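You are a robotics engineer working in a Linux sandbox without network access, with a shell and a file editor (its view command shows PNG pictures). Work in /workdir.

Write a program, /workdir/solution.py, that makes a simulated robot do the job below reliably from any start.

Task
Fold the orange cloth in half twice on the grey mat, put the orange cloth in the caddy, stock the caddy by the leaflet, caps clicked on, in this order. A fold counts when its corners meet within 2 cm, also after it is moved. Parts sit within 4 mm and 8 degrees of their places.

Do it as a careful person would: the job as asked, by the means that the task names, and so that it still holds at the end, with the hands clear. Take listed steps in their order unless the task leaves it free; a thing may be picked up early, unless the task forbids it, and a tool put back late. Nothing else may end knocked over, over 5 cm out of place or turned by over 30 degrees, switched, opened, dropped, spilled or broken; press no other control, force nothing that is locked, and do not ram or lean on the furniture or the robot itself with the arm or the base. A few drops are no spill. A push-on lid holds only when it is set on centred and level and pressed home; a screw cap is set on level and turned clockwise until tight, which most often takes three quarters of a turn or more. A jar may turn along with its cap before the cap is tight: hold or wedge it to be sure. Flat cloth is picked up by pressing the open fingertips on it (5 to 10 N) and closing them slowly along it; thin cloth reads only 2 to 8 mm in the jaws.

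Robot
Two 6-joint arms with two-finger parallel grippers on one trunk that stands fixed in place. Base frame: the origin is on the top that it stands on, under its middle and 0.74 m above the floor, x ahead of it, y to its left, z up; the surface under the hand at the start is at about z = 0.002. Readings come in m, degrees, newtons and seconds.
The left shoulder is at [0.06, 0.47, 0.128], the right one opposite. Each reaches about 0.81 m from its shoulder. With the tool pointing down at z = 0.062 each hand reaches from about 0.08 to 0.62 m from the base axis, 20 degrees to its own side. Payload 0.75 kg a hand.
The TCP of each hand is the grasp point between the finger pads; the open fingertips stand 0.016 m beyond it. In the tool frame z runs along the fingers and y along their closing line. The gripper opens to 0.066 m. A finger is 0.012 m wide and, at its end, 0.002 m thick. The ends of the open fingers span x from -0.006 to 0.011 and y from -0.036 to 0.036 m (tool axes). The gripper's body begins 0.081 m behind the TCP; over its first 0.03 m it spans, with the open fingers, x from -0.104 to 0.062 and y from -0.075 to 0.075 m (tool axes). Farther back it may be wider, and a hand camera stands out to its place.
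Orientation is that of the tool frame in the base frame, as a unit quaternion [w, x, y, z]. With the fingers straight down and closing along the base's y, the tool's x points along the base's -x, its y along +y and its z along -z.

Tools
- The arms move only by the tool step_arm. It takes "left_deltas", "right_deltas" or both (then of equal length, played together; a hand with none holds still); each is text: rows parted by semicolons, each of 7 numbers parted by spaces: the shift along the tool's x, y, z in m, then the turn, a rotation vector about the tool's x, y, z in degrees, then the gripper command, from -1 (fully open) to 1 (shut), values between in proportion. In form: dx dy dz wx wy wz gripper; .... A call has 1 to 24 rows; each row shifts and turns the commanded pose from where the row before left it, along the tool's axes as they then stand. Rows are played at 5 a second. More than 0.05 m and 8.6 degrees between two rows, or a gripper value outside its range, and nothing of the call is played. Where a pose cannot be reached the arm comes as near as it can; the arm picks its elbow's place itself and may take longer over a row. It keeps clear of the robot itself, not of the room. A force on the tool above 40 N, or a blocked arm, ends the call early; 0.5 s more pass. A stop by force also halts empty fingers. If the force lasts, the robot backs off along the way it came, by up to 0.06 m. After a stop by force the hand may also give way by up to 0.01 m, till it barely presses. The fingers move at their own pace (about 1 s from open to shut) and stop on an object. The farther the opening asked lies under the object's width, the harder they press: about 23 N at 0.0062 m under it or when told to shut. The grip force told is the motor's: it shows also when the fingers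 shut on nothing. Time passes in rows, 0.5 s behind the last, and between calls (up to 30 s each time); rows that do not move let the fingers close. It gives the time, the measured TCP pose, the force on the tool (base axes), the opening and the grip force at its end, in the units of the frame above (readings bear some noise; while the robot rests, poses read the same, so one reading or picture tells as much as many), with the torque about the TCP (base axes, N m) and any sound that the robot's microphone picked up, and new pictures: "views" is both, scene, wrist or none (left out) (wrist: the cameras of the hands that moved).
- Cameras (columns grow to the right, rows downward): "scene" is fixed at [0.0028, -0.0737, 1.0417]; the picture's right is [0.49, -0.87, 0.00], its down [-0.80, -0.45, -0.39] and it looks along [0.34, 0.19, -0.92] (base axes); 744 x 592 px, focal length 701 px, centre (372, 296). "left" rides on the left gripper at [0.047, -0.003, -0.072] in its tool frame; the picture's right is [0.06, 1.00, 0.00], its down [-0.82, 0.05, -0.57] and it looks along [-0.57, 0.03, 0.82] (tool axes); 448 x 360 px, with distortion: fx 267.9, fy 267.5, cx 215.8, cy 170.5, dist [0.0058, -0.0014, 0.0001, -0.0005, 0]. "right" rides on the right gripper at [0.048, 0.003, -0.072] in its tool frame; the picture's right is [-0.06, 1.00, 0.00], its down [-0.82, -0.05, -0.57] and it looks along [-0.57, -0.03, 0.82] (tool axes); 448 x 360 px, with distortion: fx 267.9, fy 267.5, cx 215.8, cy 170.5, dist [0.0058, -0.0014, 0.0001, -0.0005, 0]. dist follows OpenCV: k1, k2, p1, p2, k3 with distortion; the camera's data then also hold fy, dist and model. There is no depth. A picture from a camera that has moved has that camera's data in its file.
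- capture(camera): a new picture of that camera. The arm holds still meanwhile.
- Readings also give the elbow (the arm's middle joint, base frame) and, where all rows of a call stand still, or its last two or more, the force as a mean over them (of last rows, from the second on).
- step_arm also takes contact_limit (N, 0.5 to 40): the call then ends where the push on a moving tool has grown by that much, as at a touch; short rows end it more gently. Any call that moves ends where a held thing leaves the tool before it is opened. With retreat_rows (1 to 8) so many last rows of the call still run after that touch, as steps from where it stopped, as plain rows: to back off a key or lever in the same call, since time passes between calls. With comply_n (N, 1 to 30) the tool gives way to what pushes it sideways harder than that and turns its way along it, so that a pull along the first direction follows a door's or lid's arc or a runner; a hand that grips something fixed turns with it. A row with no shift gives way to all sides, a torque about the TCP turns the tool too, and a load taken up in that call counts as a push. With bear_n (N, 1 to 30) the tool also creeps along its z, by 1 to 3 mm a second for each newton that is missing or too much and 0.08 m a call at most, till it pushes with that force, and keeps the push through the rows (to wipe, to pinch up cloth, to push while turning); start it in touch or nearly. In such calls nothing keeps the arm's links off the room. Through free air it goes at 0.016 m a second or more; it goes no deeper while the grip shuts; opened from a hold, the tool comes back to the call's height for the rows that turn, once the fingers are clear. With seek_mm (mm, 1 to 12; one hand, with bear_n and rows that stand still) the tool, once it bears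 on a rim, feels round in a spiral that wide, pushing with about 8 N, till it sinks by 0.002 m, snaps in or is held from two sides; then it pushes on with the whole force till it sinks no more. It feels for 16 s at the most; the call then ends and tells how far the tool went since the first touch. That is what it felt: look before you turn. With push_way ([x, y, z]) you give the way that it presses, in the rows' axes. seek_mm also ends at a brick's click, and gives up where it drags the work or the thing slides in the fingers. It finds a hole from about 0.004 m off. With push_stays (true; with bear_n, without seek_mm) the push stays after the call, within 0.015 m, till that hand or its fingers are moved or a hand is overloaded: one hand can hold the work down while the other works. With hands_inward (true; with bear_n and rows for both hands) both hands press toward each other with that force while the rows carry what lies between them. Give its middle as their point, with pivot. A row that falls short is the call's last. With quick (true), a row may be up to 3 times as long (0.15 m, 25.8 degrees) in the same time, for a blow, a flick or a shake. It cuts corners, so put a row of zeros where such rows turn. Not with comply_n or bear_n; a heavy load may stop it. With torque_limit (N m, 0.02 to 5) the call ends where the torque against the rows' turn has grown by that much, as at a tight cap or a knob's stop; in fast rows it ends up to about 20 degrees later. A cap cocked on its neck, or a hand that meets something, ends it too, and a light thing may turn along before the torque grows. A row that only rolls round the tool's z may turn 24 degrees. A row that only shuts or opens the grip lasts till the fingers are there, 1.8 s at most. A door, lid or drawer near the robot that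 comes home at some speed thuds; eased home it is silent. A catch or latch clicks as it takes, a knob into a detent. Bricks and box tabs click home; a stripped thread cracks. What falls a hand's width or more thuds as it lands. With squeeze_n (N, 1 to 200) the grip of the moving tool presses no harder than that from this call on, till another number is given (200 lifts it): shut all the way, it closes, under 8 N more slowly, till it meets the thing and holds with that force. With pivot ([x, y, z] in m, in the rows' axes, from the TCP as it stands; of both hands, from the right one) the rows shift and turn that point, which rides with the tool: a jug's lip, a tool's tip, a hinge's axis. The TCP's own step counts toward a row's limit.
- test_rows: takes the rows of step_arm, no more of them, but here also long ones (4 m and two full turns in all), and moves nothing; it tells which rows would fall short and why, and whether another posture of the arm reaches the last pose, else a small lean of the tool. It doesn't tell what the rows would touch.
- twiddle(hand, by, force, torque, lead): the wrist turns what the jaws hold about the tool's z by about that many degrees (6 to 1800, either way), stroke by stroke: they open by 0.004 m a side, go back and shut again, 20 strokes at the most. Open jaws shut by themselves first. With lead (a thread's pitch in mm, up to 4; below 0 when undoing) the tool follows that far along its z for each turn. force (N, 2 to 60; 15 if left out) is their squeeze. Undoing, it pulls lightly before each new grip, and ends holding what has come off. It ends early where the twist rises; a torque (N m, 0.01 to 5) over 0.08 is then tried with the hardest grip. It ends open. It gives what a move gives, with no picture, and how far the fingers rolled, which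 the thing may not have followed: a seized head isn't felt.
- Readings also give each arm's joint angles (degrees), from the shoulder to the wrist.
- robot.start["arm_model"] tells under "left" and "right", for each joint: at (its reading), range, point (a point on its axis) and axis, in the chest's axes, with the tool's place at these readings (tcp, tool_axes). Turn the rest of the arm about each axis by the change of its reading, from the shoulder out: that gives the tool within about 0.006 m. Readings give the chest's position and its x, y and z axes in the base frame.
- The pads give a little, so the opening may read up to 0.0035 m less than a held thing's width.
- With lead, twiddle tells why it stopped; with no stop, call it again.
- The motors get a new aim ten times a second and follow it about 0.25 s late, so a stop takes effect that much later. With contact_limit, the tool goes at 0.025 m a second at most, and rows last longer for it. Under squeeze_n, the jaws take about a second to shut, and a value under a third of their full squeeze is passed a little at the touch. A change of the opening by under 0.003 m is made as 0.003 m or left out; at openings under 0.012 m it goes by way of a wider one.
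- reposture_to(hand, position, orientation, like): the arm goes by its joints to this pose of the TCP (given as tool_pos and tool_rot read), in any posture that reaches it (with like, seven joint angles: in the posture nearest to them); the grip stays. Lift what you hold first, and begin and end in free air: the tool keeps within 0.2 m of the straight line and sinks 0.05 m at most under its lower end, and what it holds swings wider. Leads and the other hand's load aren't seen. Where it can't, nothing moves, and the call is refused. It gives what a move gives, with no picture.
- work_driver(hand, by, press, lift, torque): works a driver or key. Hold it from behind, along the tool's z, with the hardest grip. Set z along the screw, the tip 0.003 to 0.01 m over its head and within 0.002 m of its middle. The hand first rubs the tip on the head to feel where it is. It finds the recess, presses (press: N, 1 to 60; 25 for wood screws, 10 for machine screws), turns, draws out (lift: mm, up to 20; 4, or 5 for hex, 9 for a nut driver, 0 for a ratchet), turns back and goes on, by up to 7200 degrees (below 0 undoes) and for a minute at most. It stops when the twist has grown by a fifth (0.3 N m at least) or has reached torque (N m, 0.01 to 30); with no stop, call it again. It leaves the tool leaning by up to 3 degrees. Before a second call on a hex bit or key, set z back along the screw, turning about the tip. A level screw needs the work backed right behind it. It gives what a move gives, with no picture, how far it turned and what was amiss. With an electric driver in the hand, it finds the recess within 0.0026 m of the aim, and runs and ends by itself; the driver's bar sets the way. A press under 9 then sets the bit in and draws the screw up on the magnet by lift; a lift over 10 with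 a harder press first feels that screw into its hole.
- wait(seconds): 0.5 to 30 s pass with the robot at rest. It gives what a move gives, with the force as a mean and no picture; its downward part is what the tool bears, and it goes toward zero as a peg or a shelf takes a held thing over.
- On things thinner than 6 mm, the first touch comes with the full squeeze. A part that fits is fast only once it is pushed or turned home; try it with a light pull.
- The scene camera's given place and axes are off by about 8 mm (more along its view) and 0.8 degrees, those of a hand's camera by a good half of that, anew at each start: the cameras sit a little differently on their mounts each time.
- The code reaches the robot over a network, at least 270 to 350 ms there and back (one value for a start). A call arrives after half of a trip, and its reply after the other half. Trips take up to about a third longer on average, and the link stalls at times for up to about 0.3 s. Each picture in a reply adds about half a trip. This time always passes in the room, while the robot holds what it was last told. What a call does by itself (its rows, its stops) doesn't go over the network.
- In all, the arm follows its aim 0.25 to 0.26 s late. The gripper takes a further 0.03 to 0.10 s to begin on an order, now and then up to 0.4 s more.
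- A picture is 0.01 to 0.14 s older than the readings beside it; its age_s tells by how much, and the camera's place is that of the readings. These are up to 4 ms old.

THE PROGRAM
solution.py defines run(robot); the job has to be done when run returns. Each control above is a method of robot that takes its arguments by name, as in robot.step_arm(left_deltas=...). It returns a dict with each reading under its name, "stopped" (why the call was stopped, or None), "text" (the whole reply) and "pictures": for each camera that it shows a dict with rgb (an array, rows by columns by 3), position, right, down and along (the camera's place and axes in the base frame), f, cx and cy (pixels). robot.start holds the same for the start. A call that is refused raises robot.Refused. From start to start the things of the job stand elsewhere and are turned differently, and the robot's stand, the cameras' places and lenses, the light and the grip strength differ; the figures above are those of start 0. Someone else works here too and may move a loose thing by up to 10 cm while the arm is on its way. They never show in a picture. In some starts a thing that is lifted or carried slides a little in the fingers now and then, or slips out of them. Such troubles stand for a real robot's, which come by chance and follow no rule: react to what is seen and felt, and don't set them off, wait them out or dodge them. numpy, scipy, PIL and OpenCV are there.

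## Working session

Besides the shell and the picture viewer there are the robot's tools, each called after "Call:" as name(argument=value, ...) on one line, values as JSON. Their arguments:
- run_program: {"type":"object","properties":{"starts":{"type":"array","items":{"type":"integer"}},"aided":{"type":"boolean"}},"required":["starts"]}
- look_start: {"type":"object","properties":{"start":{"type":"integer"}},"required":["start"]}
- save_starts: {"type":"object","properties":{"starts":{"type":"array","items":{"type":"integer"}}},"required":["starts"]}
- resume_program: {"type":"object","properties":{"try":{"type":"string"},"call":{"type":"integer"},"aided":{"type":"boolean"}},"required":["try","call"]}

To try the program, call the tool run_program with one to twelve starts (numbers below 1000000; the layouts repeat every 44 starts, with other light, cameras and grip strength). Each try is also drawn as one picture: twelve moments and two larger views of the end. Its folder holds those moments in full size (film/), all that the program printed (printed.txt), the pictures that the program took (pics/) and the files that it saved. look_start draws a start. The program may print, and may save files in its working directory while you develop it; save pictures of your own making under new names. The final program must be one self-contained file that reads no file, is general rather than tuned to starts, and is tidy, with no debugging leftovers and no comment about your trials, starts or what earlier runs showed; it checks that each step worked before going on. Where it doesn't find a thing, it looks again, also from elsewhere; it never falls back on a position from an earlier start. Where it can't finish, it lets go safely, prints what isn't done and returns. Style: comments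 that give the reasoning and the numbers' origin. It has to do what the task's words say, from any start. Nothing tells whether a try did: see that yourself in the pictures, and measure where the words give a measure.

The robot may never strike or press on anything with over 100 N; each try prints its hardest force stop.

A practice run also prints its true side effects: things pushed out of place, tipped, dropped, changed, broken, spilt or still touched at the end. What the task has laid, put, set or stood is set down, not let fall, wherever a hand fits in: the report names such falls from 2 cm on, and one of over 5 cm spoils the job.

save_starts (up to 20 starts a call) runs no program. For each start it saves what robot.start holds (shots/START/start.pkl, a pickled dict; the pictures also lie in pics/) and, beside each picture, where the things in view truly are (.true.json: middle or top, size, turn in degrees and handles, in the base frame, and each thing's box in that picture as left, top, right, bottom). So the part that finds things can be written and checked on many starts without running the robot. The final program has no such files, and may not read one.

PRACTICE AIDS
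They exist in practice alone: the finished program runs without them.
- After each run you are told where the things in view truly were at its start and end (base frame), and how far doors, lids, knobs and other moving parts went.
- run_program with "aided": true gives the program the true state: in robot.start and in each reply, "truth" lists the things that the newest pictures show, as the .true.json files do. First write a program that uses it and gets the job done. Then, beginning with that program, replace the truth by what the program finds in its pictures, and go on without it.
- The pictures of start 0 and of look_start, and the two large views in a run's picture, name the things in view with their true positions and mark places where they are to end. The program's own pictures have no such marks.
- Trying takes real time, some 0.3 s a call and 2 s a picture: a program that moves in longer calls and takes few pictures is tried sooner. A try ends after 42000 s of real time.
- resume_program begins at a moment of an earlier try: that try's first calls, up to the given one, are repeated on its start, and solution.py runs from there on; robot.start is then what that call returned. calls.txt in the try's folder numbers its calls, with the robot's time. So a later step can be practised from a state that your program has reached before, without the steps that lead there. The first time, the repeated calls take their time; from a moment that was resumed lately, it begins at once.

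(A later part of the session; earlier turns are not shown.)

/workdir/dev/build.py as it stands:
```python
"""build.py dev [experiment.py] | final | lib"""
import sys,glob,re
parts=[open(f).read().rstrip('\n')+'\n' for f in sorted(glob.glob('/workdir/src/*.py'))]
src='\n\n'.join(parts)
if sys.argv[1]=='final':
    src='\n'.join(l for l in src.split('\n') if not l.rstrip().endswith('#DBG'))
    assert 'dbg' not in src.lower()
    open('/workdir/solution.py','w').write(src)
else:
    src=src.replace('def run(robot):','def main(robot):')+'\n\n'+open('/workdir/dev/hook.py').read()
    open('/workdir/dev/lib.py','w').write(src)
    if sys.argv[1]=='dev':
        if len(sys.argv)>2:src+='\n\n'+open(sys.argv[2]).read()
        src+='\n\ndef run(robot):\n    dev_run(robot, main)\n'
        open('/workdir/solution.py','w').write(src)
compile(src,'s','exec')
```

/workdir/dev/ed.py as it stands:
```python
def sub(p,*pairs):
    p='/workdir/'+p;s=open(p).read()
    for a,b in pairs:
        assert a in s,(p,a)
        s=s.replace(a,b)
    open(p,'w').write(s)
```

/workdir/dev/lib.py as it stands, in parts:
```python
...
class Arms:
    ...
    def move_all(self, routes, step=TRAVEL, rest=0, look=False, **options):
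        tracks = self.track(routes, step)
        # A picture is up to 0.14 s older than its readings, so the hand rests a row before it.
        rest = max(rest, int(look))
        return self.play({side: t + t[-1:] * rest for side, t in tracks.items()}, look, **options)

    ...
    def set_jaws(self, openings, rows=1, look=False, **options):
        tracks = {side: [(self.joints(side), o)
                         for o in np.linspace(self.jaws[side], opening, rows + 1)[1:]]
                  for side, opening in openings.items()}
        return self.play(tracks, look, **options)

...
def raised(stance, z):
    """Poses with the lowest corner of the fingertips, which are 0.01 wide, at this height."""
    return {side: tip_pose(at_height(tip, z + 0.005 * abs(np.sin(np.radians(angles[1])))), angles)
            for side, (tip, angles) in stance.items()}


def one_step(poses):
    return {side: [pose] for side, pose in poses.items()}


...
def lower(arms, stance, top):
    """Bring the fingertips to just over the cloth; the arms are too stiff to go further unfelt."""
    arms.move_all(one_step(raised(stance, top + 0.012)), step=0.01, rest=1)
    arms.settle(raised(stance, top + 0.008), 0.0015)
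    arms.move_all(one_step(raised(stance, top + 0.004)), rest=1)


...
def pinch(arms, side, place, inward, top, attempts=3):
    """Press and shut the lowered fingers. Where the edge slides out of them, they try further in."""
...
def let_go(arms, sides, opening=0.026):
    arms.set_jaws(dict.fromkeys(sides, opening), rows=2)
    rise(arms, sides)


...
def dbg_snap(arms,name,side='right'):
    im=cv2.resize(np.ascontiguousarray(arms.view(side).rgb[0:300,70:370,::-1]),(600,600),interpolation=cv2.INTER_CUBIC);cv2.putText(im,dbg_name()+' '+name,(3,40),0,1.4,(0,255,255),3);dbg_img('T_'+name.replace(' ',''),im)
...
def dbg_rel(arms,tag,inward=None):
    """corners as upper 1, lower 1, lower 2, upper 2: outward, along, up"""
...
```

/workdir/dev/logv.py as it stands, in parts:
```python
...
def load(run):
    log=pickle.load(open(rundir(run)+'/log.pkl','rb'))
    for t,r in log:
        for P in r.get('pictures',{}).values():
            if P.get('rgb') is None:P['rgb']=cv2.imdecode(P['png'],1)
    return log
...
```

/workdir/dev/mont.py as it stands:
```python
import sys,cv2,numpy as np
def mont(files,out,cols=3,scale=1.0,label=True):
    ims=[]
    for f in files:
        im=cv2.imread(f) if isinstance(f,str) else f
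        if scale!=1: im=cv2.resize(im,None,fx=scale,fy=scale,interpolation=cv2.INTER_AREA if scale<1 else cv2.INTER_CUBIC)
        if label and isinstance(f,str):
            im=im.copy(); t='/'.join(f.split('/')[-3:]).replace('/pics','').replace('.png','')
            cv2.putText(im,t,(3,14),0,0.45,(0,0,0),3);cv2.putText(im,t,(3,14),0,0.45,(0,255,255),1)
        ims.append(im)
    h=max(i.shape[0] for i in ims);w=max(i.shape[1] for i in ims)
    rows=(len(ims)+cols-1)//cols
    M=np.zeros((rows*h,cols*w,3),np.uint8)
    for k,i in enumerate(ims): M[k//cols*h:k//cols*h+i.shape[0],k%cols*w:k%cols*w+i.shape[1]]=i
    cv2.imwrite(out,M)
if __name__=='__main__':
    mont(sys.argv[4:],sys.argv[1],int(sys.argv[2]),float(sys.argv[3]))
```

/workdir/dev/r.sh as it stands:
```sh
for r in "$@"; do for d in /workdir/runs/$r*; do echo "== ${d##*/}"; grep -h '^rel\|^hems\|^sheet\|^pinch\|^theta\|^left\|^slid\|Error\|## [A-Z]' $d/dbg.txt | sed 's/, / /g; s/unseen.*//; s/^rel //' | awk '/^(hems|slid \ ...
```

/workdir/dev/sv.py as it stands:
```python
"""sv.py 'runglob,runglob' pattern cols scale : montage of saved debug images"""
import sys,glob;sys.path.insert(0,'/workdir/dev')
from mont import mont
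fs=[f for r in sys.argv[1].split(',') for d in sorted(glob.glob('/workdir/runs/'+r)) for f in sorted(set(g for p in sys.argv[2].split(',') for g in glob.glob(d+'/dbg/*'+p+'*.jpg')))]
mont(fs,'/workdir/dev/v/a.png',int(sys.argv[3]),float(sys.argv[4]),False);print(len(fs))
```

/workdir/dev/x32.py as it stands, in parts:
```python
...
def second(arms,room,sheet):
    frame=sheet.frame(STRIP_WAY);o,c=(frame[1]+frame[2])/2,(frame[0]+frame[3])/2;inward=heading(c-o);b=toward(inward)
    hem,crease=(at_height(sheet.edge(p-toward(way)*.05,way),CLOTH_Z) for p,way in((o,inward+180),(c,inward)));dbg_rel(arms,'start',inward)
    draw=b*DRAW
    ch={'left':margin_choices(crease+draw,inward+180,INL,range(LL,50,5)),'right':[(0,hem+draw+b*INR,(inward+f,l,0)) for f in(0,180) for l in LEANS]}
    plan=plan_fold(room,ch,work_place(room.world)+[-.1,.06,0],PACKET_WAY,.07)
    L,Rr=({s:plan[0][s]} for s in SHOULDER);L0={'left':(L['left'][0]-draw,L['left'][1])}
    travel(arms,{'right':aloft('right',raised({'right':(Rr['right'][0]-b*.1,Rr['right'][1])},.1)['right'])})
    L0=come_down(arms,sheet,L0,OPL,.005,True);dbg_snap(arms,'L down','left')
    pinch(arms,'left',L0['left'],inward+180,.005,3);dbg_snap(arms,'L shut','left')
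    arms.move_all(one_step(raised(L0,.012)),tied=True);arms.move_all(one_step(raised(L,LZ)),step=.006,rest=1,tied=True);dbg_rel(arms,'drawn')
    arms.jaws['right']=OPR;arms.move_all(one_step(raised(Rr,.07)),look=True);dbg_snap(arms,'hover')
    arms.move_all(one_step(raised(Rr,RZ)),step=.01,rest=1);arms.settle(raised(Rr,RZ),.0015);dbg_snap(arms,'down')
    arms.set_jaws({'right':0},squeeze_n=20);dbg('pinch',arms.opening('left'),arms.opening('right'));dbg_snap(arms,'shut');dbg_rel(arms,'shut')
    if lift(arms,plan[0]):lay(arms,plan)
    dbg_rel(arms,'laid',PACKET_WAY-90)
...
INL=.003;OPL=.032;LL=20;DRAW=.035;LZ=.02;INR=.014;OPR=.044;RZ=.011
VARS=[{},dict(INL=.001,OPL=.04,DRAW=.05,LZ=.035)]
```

View /workdir/dev/v/a.png

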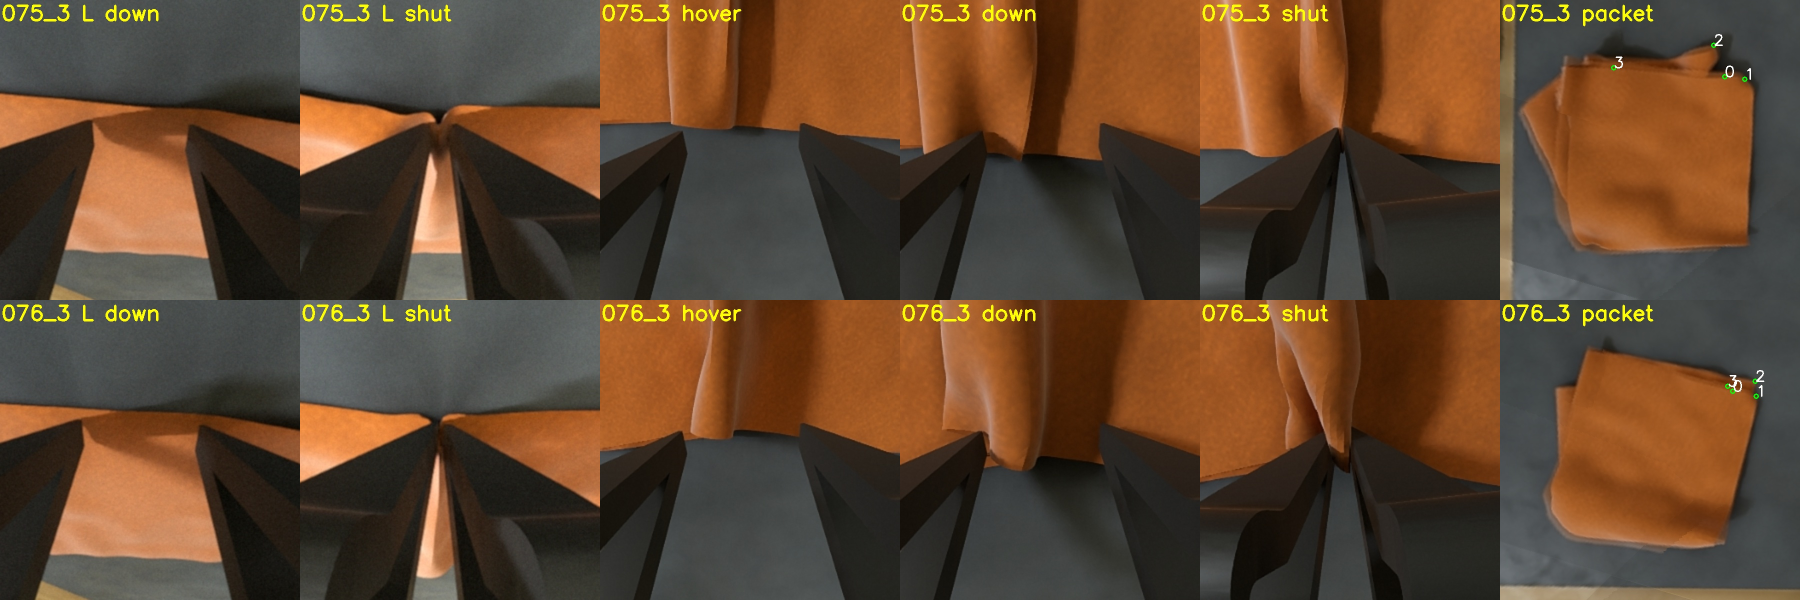

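```bash
cd /workdir && python - <<'E'
import sys;sys.path.insert(0,'dev')
from ed import sub
sub('dev/x32.py',("    arms.move_all(one_step(raised(L0,.012)),tied=True);arms.move_all(one_step(raised(L,LZ)),step=.006,rest=1,tied=True);dbg_rel(arms,'drawn')\n",
"""    arms.move_all(one_step(raised(L0,.012)),tied=True);R0={'right':(Rr['right'][0]-draw-b*(INR-.01),Rr['right'][1])}
    if SEED:
        arms.jaws['right']=OPS;arms.move_all(one_step(raised(R0,.05)));lower(arms,R0,.005);pinch(arms,'right',R0['right'],inward,.005,1);dbg_snap(arms,'seed');dbg_rel(arms,'seed')
    if SEED==1:let_go(arms,['right'],.03)
    if SEED==2:
        arms.move_all(one_step(raised(R0,.012)),tied=True);arms.move_all(one_step({**raised(L,LZ),**raised({'right':(R0['right'][0]+draw,R0['right'][1])},LZ)}),step=.006,rest=1,tied=True)
        dbg_rel(arms,'both');dbg_snap(arms,'both');arms.set_jaws({'right':OPR},rows=3)
    else:arms.move_all(one_step(raised(L,LZ)),step=.006,rest=1,tied=True)
    dbg_rel(arms,'drawn')
"""),
("VARS=[{},dict(INL=.001,OPL=.04,DRAW=.05,LZ=.035)]","INL=.001;OPL=.04;DRAW=.05;LZ=.03;OPS=.032;OPR=.06\nVARS=[dict(SEED=1),dict(SEED=2),dict(SEED=0,OPR=.066,LZ=.06)]"),
("dbg_snap(arms,'L down','left')","0"),("dbg_snap(arms,'L shut','left')","0"))
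E
rm -f dev/count; python dev/build.py dev dev/x32.py
```

```text
(no output)
```

Call:
resume_program(try="066_start3", call=87, aided=true)

```text
start 3: the program ran to its end; ended at 374 s after 46 calls; force stops 0; side effects: none; picture: runs/077_start3/film.png
truly, at the start (base frame, m): orange cloth middle [0.403, -0.126, 0.019], its own corners [[0.294, -0.099, 0.003], [0.356, -0.157, 0.003], [0.468, -0.224, 0.005], [0.468, -0.012, 0.004]], 37% lying open; grey mat top [0.375, -0.145, 0.002], turned -90.0 degrees; caddy top [0.446, 0.2, 0.004], turned -90.0 degrees; white spray bottle middle [0.4, 0.433, 0.048], turned 146.0 degrees; red air blower middle [0.142, 0.165, 0.059], turned -32.0 degrees; yellow swab tube middle [0.227, 0.153, 0.039], turned -153.0 degrees; green putty pot middle [0.025, 0.302, 0.022], turned -145.0 degrees; blue bottle cap middle [0.314, 0.337, 0.015], turned 52.0 degrees; black tube cap middle [0.206, 0.402, 0.009], turned -45.0 degrees; green pot lid middle [0.246, 0.295, 0.008], turned -62.0 degrees; teal cleaning caddy middle [0.415, 0.2, 0.017], turned -90.0 degrees; leaflet middle [0.644, 0.285, 0.133], turned -90.0 degrees
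truly, at the end (base frame, m): orange cloth middle [0.307, -0.042, 0.012], its own corners [[0.312, -0.154, 0.003], [0.329, -0.144, 0.003], [0.424, -0.022, 0.003], [0.314, 0.007, 0.003]], 34% lying open; grey mat top [0.375, -0.145, 0.002], turned -90.0 degrees; caddy top [0.446, 0.2, 0.004], turned -90.0 degrees; white spray bottle middle [0.4, 0.433, 0.048], turned 146.0 degrees; red air blower middle [0.142, 0.165, 0.059], turned -32.0 degrees; yellow swab tube middle [0.227, 0.153, 0.039], turned -153.0 degrees; green putty pot middle [0.025, 0.302, 0.022], turned -145.0 degrees; blue bottle cap middle [0.314, 0.337, 0.015], turned 52.0 degrees; black tube cap middle [0.206, 0.402, 0.009], turned -45.0 degrees; green pot lid middle [0.246, 0.295, 0.008], turned -62.0 degrees; teal cleaning caddy middle [0.415, 0.2, 0.017], turned -90.0 degrees; leaflet middle [0.644, 0.285, 0.133], turned -90.0 degrees; red data lead middle [0.233, -0.453, 0.002]; blue data lead middle [0.427, -0.453, 0.002]
```

Call:
resume_program(try="066_start3", call=87, aided=true)

```text
start 3: the program ran to its end; ended at 373 s after 46 calls; force stops 0; side effects: none; picture: runs/078_start3/film.png
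truly, at the start (base frame, m): orange cloth middle [0.403, -0.126, 0.019], its own corners [[0.294, -0.099, 0.003], [0.356, -0.157, 0.003], [0.468, -0.224, 0.005], [0.468, -0.012, 0.004]], 37% lying open; grey mat top [0.375, -0.145, 0.002], turned -90.0 degrees; caddy top [0.446, 0.2, 0.004], turned -90.0 degrees; white spray bottle middle [0.4, 0.433, 0.048], turned 146.0 degrees; red air blower middle [0.142, 0.165, 0.059], turned -32.0 degrees; yellow swab tube middle [0.227, 0.153, 0.039], turned -153.0 degrees; green putty pot middle [0.025, 0.302, 0.022], turned -145.0 degrees; blue bottle cap middle [0.314, 0.337, 0.015], turned 52.0 degrees; black tube cap middle [0.206, 0.402, 0.009], turned -45.0 degrees; green pot lid middle [0.246, 0.295, 0.008], turned -62.0 degrees; teal cleaning caddy middle [0.415, 0.2, 0.017], turned -90.0 degrees; leaflet middle [0.644, 0.285, 0.133], turned -90.0 degrees
truly, at the end (base frame, m): orange cloth middle [0.291, -0.072, 0.007], its own corners [[0.316, -0.154, 0.003], [0.339, -0.152, 0.003], [0.356, -0.153, 0.003], [0.358, -0.128, 0.003]], 29% lying open; grey mat top [0.375, -0.145, 0.002], turned -90.0 degrees; caddy top [0.446, 0.2, 0.004], turned -90.0 degrees; white spray bottle middle [0.4, 0.433, 0.048], turned 146.0 degrees; red air blower middle [0.142, 0.165, 0.059], turned -32.0 degrees; yellow swab tube middle [0.227, 0.153, 0.039], turned -153.0 degrees; green putty pot middle [0.025, 0.302, 0.022], turned -145.0 degrees; blue bottle cap middle [0.314, 0.337, 0.015], turned 52.0 degrees; black tube cap middle [0.206, 0.402, 0.009], turned -45.0 degrees; green pot lid middle [0.246, 0.295, 0.008], turned -62.0 degrees; teal cleaning caddy middle [0.415, 0.2, 0.017], turned -90.0 degrees; leaflet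 middle [0.644, 0.285, 0.133], turned -90.0 degrees; red data lead middle [0.233, -0.453, 0.002]; blue data lead middle [0.427, -0.453, 0.002]
```

Call:
resume_program(try="066_start3", call=87, aided=true)

```text
start 3: the program ran to its end; ended at 361 s after 35 calls; force stops 0; side effects: none; picture: runs/079_start3/film.png
truly, at the start (base frame, m): orange cloth middle [0.403, -0.126, 0.019], its own corners [[0.294, -0.099, 0.003], [0.356, -0.157, 0.003], [0.468, -0.224, 0.005], [0.468, -0.012, 0.004]], 37% lying open; grey mat top [0.375, -0.145, 0.002], turned -90.0 degrees; caddy top [0.446, 0.2, 0.004], turned -90.0 degrees; white spray bottle middle [0.4, 0.433, 0.048], turned 146.0 degrees; red air blower middle [0.142, 0.165, 0.059], turned -32.0 degrees; yellow swab tube middle [0.227, 0.153, 0.039], turned -153.0 degrees; green putty pot middle [0.025, 0.302, 0.022], turned -145.0 degrees; blue bottle cap middle [0.314, 0.337, 0.015], turned 52.0 degrees; black tube cap middle [0.206, 0.402, 0.009], turned -45.0 degrees; green pot lid middle [0.246, 0.295, 0.008], turned -62.0 degrees; teal cleaning caddy middle [0.415, 0.2, 0.017], turned -90.0 degrees; leaflet middle [0.644, 0.285, 0.133], turned -90.0 degrees
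truly, at the end (base frame, m): orange cloth middle [0.294, -0.058, 0.008], its own corners [[0.366, -0.107, 0.003], [0.328, -0.144, 0.003], [0.342, -0.145, 0.003], [0.365, -0.108, 0.008]], 27% lying open; grey mat top [0.375, -0.145, 0.002], turned -90.0 degrees; caddy top [0.446, 0.2, 0.004], turned -90.0 degrees; white spray bottle middle [0.4, 0.433, 0.048], turned 146.0 degrees; red air blower middle [0.142, 0.165, 0.059], turned -32.0 degrees; yellow swab tube middle [0.227, 0.153, 0.039], turned -153.0 degrees; green putty pot middle [0.025, 0.302, 0.022], turned -145.0 degrees; blue bottle cap middle [0.314, 0.337, 0.015], turned 52.0 degrees; black tube cap middle [0.206, 0.402, 0.009], turned -45.0 degrees; green pot lid middle [0.246, 0.295, 0.008], turned -62.0 degrees; teal cleaning caddy middle [0.415, 0.2, 0.017], turned -90.0 degrees; leaflet middle [0.644, 0.285, 0.133], turned -90.0 degrees; yellow data lead middle [0.33, -0.453, 0.002]; red data lead middle [0.233, -0.453, 0.002]; blue data lead middle [0.427, -0.453, 0.002]
```

```bash
cd /workdir && bash dev/r.sh 077 078 079; python dev/sv.py '077*,078*,079*' S_,T_ 5 .5
```

```text
== 077_start3
pinch variant {'SEED': 1} | start [[-1 131 3] [-3 139 3] [3 -139 3] [3 -143 7]]
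pinch left 0.0014 | pinch right 0.002 | seed [[-4 122 3] [-8 139 3] [-12 -137 3] [-3 -127 8]]
drawn [[-37 97 6] [-32 123 4] [-15 -124 5] [-21 -99 8]]
pinch 0.0014 0.0022 | shut [[-33 82 5] [-32 122 4] [-15 -123 6] [-16 -84 7]]
laid [[135 -45 3] [16 54 3] [-16 -54 3] [144 -62 3]]
sheet packet 0.361 [127 232 218 138] [4 1 47 15] MIS 173 
== 078_start3
pinch variant {'SEED': 2} | start [[-1 131 3] [-3 139 3] [3 -139 3] [3 -143 7]]
pinch left 0.0025 | pinch right 0.007 | seed [[-3 122 3] [-8 139 3] [-16 -135 3] [-5 -117 9]]
both [[-25 93 5] [-23 113 3] [-44 -121 3] [-38 -101 9]]
drawn [[-26 91 4] [-23 112 3] [-48 -120 3] [-42 -101 9]]
pinch 0.0017 0.0042 | shut [[-26 88 3] [-23 109 3] [-47 -118 3] [-38 -92 7]]
laid [[11 -18 3] [12 -1 3] [-12 1 3] [12 -41 3]]
sheet packet 0.296 [167 158 148 136] [2 12 11 3] MIS 49 
== 079_start3
pinch variant {'SEED': 0 'OPR': 0.066 'LZ': 0.06} | start [[-1 131 3] [-3 139 3] [3 -139 3] [3 -143 7]]
pinch left 0.002 | drawn [[-39 92 4] [-40 102 3] [-51 -100 3] [-53 -94 8]]
pinch 0.002 0.0022 | shut [[-42 84 3] [-41 95 3] [-53 -99 3] [-55 -92 8]]
laid [[17 -26 3] [18 -12 3] [-18 12 8] [-19 13 3]]
sheet packet 0.274 [135 191 152 130] [3 12 40 8] MIS 53 
15
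```

View /workdir/dev/v/a.png

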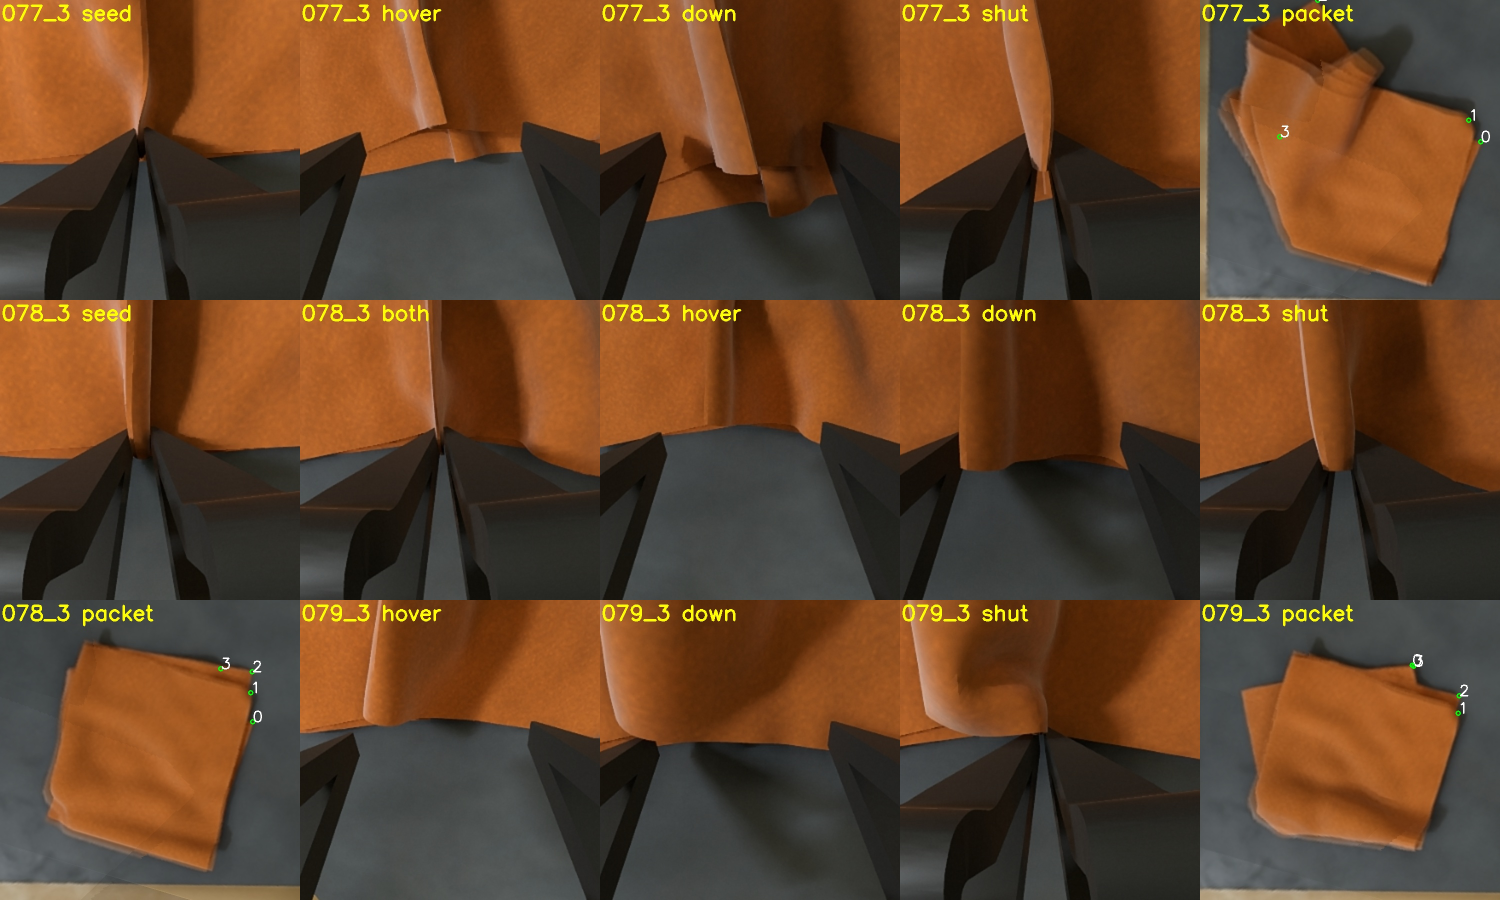

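```bash
cd /workdir && grep -h '^plan' runs/075*/dbg.txt | cut -c1-90; sed -n '/^rel start/,/^rel drawn/p' runs/075*/dbg.txt | grep ' l n\|^shift' | cut -c1-150; sed -n '/^rel start/,/^rel drawn/p' runs/076*/dbg.txt | grep ' l n' | tail -5| cut -c1-150; python - <<'E'
import sys;sys.path.insert(0,'dev')
from logv import load
import cv2,numpy as np
out=[]
for run in('075','076','079'):
    log=load(run);sc=[r for t,r in log if 'scene' in r.get('pictures',{})]
    for r in sc[-4:-2]:
        im=r['pictures']['scene']['rgb'][...,::-1][230:450,360:620];out.append(cv2.resize(np.ascontiguousarray(im),None,fx=2.2,fy=2.2,interpolation=cv2.INTER_CUBIC))
cv2.imwrite('dev/v/a.png',np.vstack([np.hstack(out[0::2]),np.hstack(out[1::2])]))
E
```

```text
plan [{'l': [387, 14, -111, 20, 0], 'r': [343, -100, -111, -15, 0]}, {'l': [387, 14, -111,
  6  298 l n21 [ 0.3727 -0.0178  0.0554] e [-1.6  1.  -1.2  0.6 -0.1 -0.4] F [-0.1, -0.1, 2.2] op 0.0319 0.0  
shift [-13.2  -0.4] 46 50
  7  300 l n5 [ 0.3623 -0.0198  0.0195] e [ 1.1 -0.4  0.8 -0.4 -0.5  0.1] F [0.9, -0.7, 2.1] op 0.0319 0.1  
  8  301 l n2 [ 0.3602 -0.0185  0.0142] e [-0.7  0.8 -0.5  0.2  0.3 -0.1] F [-5.8, 6.5, 0.3] op 0.0319 0.1  
  9  302 l n2 [ 0.3605 -0.0193  0.0088] e [-0.4 -0.  -1.9  0.4  0.4  0.1] F [-3.7, 3.0, 1.7] op 0.0319 0.2  
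 11  304 l n5 [ 0.3624 -0.0222  0.0066] e [ 1.8 -2.7 -2.2 -0.9 -0.4  0.3] F [0.5, 1.6, 11.7] op 0.0316 0.0 {'squeeze_n': 200, 'bear_n': 5, 'push_way':
 12  306 l n1 [ 0.3644 -0.0225  0.0066] e [ 1.9 -0.2 -0.1 -0.3 -0.2 -0.2] F [-0.6, 3.2, 5.8] op 0.0067 17.6 {'squeeze_n': 20, 'bear_n': 5, 'push_way':
 14  308 l n1 [ 0.3587 -0.0175  0.0084] e [-2.2  1.6 -5.2  1.1  0.4  0. ] F [5.5, -6.7, -1.8] op 0.0022 20.5  
 15  311 l n9 [0.3848 0.0138 0.0173] e [-2.   0.  -4.3  0.8  0.5  0. ] F [7.4, -7.6, -1.0] op 0.0022 20.4  
  9  302 l n2 [ 0.3611 -0.0164  0.0077] e [-0.6  0.8 -3.   0.5  0.3 -0.1] F [-3.7, 4.9, 1.2] op 0.0389 0.2  
 11  304 l n5 [ 0.3631 -0.0184  0.0067] e [ 1.9 -1.8 -1.  -0.5 -0.4  0.3] F [-0.8, 2.7, 11.9] op 0.0386 0.1 {'squeeze_n': 200, 'bear_n': 5, 'push_way'
 12  307 l n1 [ 0.3641 -0.0187  0.0063] e [ 1.  -0.2 -0.4 -0.3 -0.1 -0.2] F [-0.6, 3.6, 6.6] op 0.002 20.1 {'squeeze_n': 20, 'bear_n': 5, 'push_way': 
 14  309 l n1 [ 0.3601 -0.0169  0.0085] e [-1.7  0.3 -5.2  0.4  0.4  0.1] F [2.1, -1.0, -2.8] op 0.002 20.3  
 15  312 l n12 [0.3913 0.0294 0.0305] e [-1.9 -0.4 -6.2  0.6  0.6 -0.1] F [7.5, -8.2, -2.3] op 0.002 20.0  Traceback (most recent call last):
  File "<stdin>", line 6, in <module>
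  File "/workdir/dev/logv.py", line 6, in load
    log=pickle.load(open(rundir(run)+'/log.pkl','rb'))
                         ~~~~~~^^^^^
  File "/workdir/dev/logv.py", line 4, in rundir
    def rundir(run):return sorted(glob.glob(f'/workdir/runs/{run}'))[-1]
                           ~~~~~~~~~~~~~~~~~~~~~~~~~~~~~~~~~~~~~~~~~^^^^
IndexError: list index out of range
```

View /workdir/dev/v/a.png

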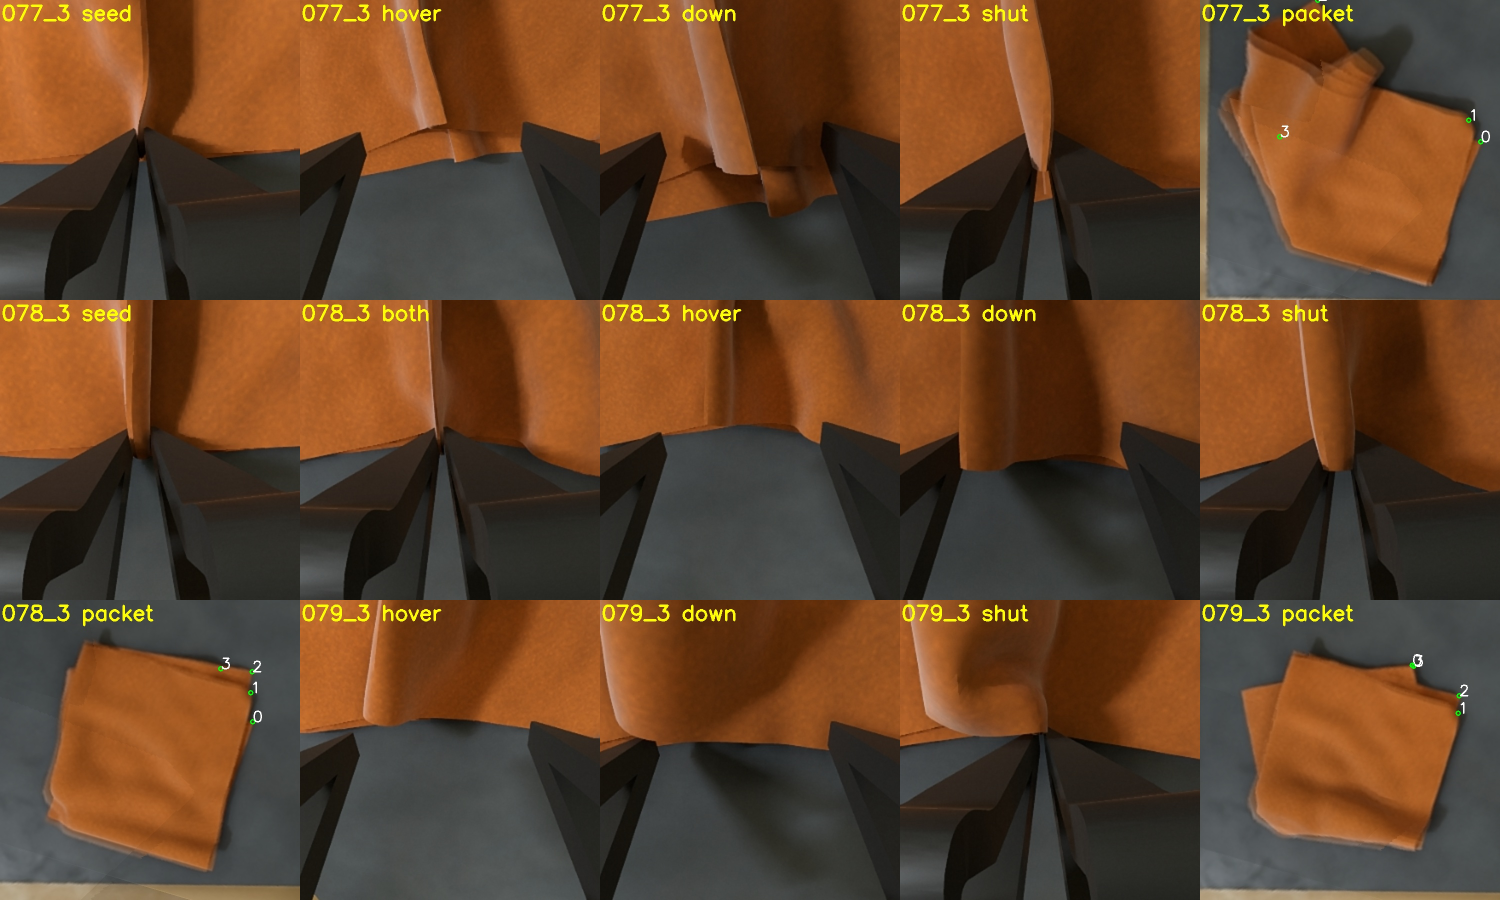

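```bash
cd /workdir; ls; wc -l src/*.py; cat dev/x32.py
```

```text
dev
pics
runs
shots
solution.py
src
start0
   171 src/a_kin.py
   475 src/b_view.py
   216 src/c_arm.py
   168 src/d_room.py
   180 src/e_find.py
   182 src/f_sheet.py
   206 src/g_cloth.py
   251 src/g_fold.py
   322 src/h_stock.py
  2171 total
def scene(arms,tag,at,half=70):
    r=arms.robot.capture(camera='scene');P=r['pictures']['scene']
    m=at-P['position'];u=int(P['cx']+P['f']*(m@P['right'])/(m@P['along']));v=int(P['cy']+P['f']*(m@P['down'])/(m@P['along']))
    im=np.pad(P['rgb'][...,::-1],((200,200),(200,200),(0,0)))[v+200-half:v+200+half,u+200-half:u+200+half];im=cv2.resize(np.ascontiguousarray(im),(600,600),interpolation=cv2.INTER_CUBIC)
    cv2.putText(im,dbg_name()+' '+tag,(3,40),0,1.4,(0,255,255),3);dbg_img('T_'+tag,im)
def second(arms,room,sheet):
    frame=sheet.frame(STRIP_WAY);o,c=(frame[1]+frame[2])/2,(frame[0]+frame[3])/2;inward=heading(c-o);b=toward(inward)
    hem,crease=(at_height(sheet.edge(p-toward(way)*.05,way),CLOTH_Z) for p,way in((o,inward+180),(c,inward)));dbg_rel(arms,'start',inward)
    draw=b*DRAW
    ch={'left':margin_choices(crease+draw,inward+180,INL,range(LL,50,5)),'right':[(0,hem+draw+b*INR,(inward+f,l,0)) for f in(0,180) for l in LEANS]}
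    plan=plan_fold(room,ch,work_place(room.world)+[-.1,.06,0],PACKET_WAY,.07)
    L,Rr=({s:plan[0][s]} for s in SHOULDER);L0={'left':(L['left'][0]-draw,L['left'][1])}
    travel(arms,{'right':aloft('right',raised({'right':(Rr['right'][0]-b*.1,Rr['right'][1])},.1)['right'])})
    L0=come_down(arms,sheet,L0,OPL,.005,True);0
    pinch(arms,'left',L0['left'],inward+180,.005,3);0
    arms.move_all(one_step(raised(L0,.012)),tied=True);R0={'right':(Rr['right'][0]-draw-b*(INR-.01),Rr['right'][1])}
    if SEED:
        arms.jaws['right']=OPS;arms.move_all(one_step(raised(R0,.05)));lower(arms,R0,.005);pinch(arms,'right',R0['right'],inward,.005,1);dbg_snap(arms,'seed');dbg_rel(arms,'seed')
    if SEED==1:let_go(arms,['right'],.03)
    if SEED==2:
        arms.move_all(one_step(raised(R0,.012)),tied=True);arms.move_all(one_step({**raised(L,LZ),**raised({'right':(R0['right'][0]+draw,R0['right'][1])},LZ)}),step=.006,rest=1,tied=True)
        dbg_rel(arms,'both');dbg_snap(arms,'both');arms.set_jaws({'right':OPR},rows=3)
    else:arms.move_all(one_step(raised(L,LZ)),step=.006,rest=1,tied=True)
    dbg_rel(arms,'drawn')
    arms.jaws['right']=OPR;arms.move_all(one_step(raised(Rr,.07)),look=True);dbg_snap(arms,'hover')
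    arms.move_all(one_step(raised(Rr,RZ)),step=.01,rest=1);arms.settle(raised(Rr,RZ),.0015);dbg_snap(arms,'down')
    arms.set_jaws({'right':0},squeeze_n=20);dbg('pinch',arms.opening('left'),arms.opening('right'));dbg_snap(arms,'shut');dbg_rel(arms,'shut')
    if lift(arms,plan[0]):lay(arms,plan)
    dbg_rel(arms,'laid',PACKET_WAY-90)
def main(robot):
    globals().update(variant(VARS))
    arms,e=dbg_resume(robot);room=Room(arms.world)
    sh=look_at_cloth(arms);dbg_corners(arms);second(arms,room,sh)
    sh=look_at_cloth(arms);dbg_look(arms,sh,2)
INL=.003;OPL=.032;LL=20;DRAW=.035;LZ=.02;INR=.014;OPR=.044;RZ=.011
INL=.001;OPL=.04;DRAW=.05;LZ=.03;OPS=.032;OPR=.06
VARS=[dict(SEED=1),dict(SEED=2),dict(SEED=0,OPR=.066,LZ=.06)]
```

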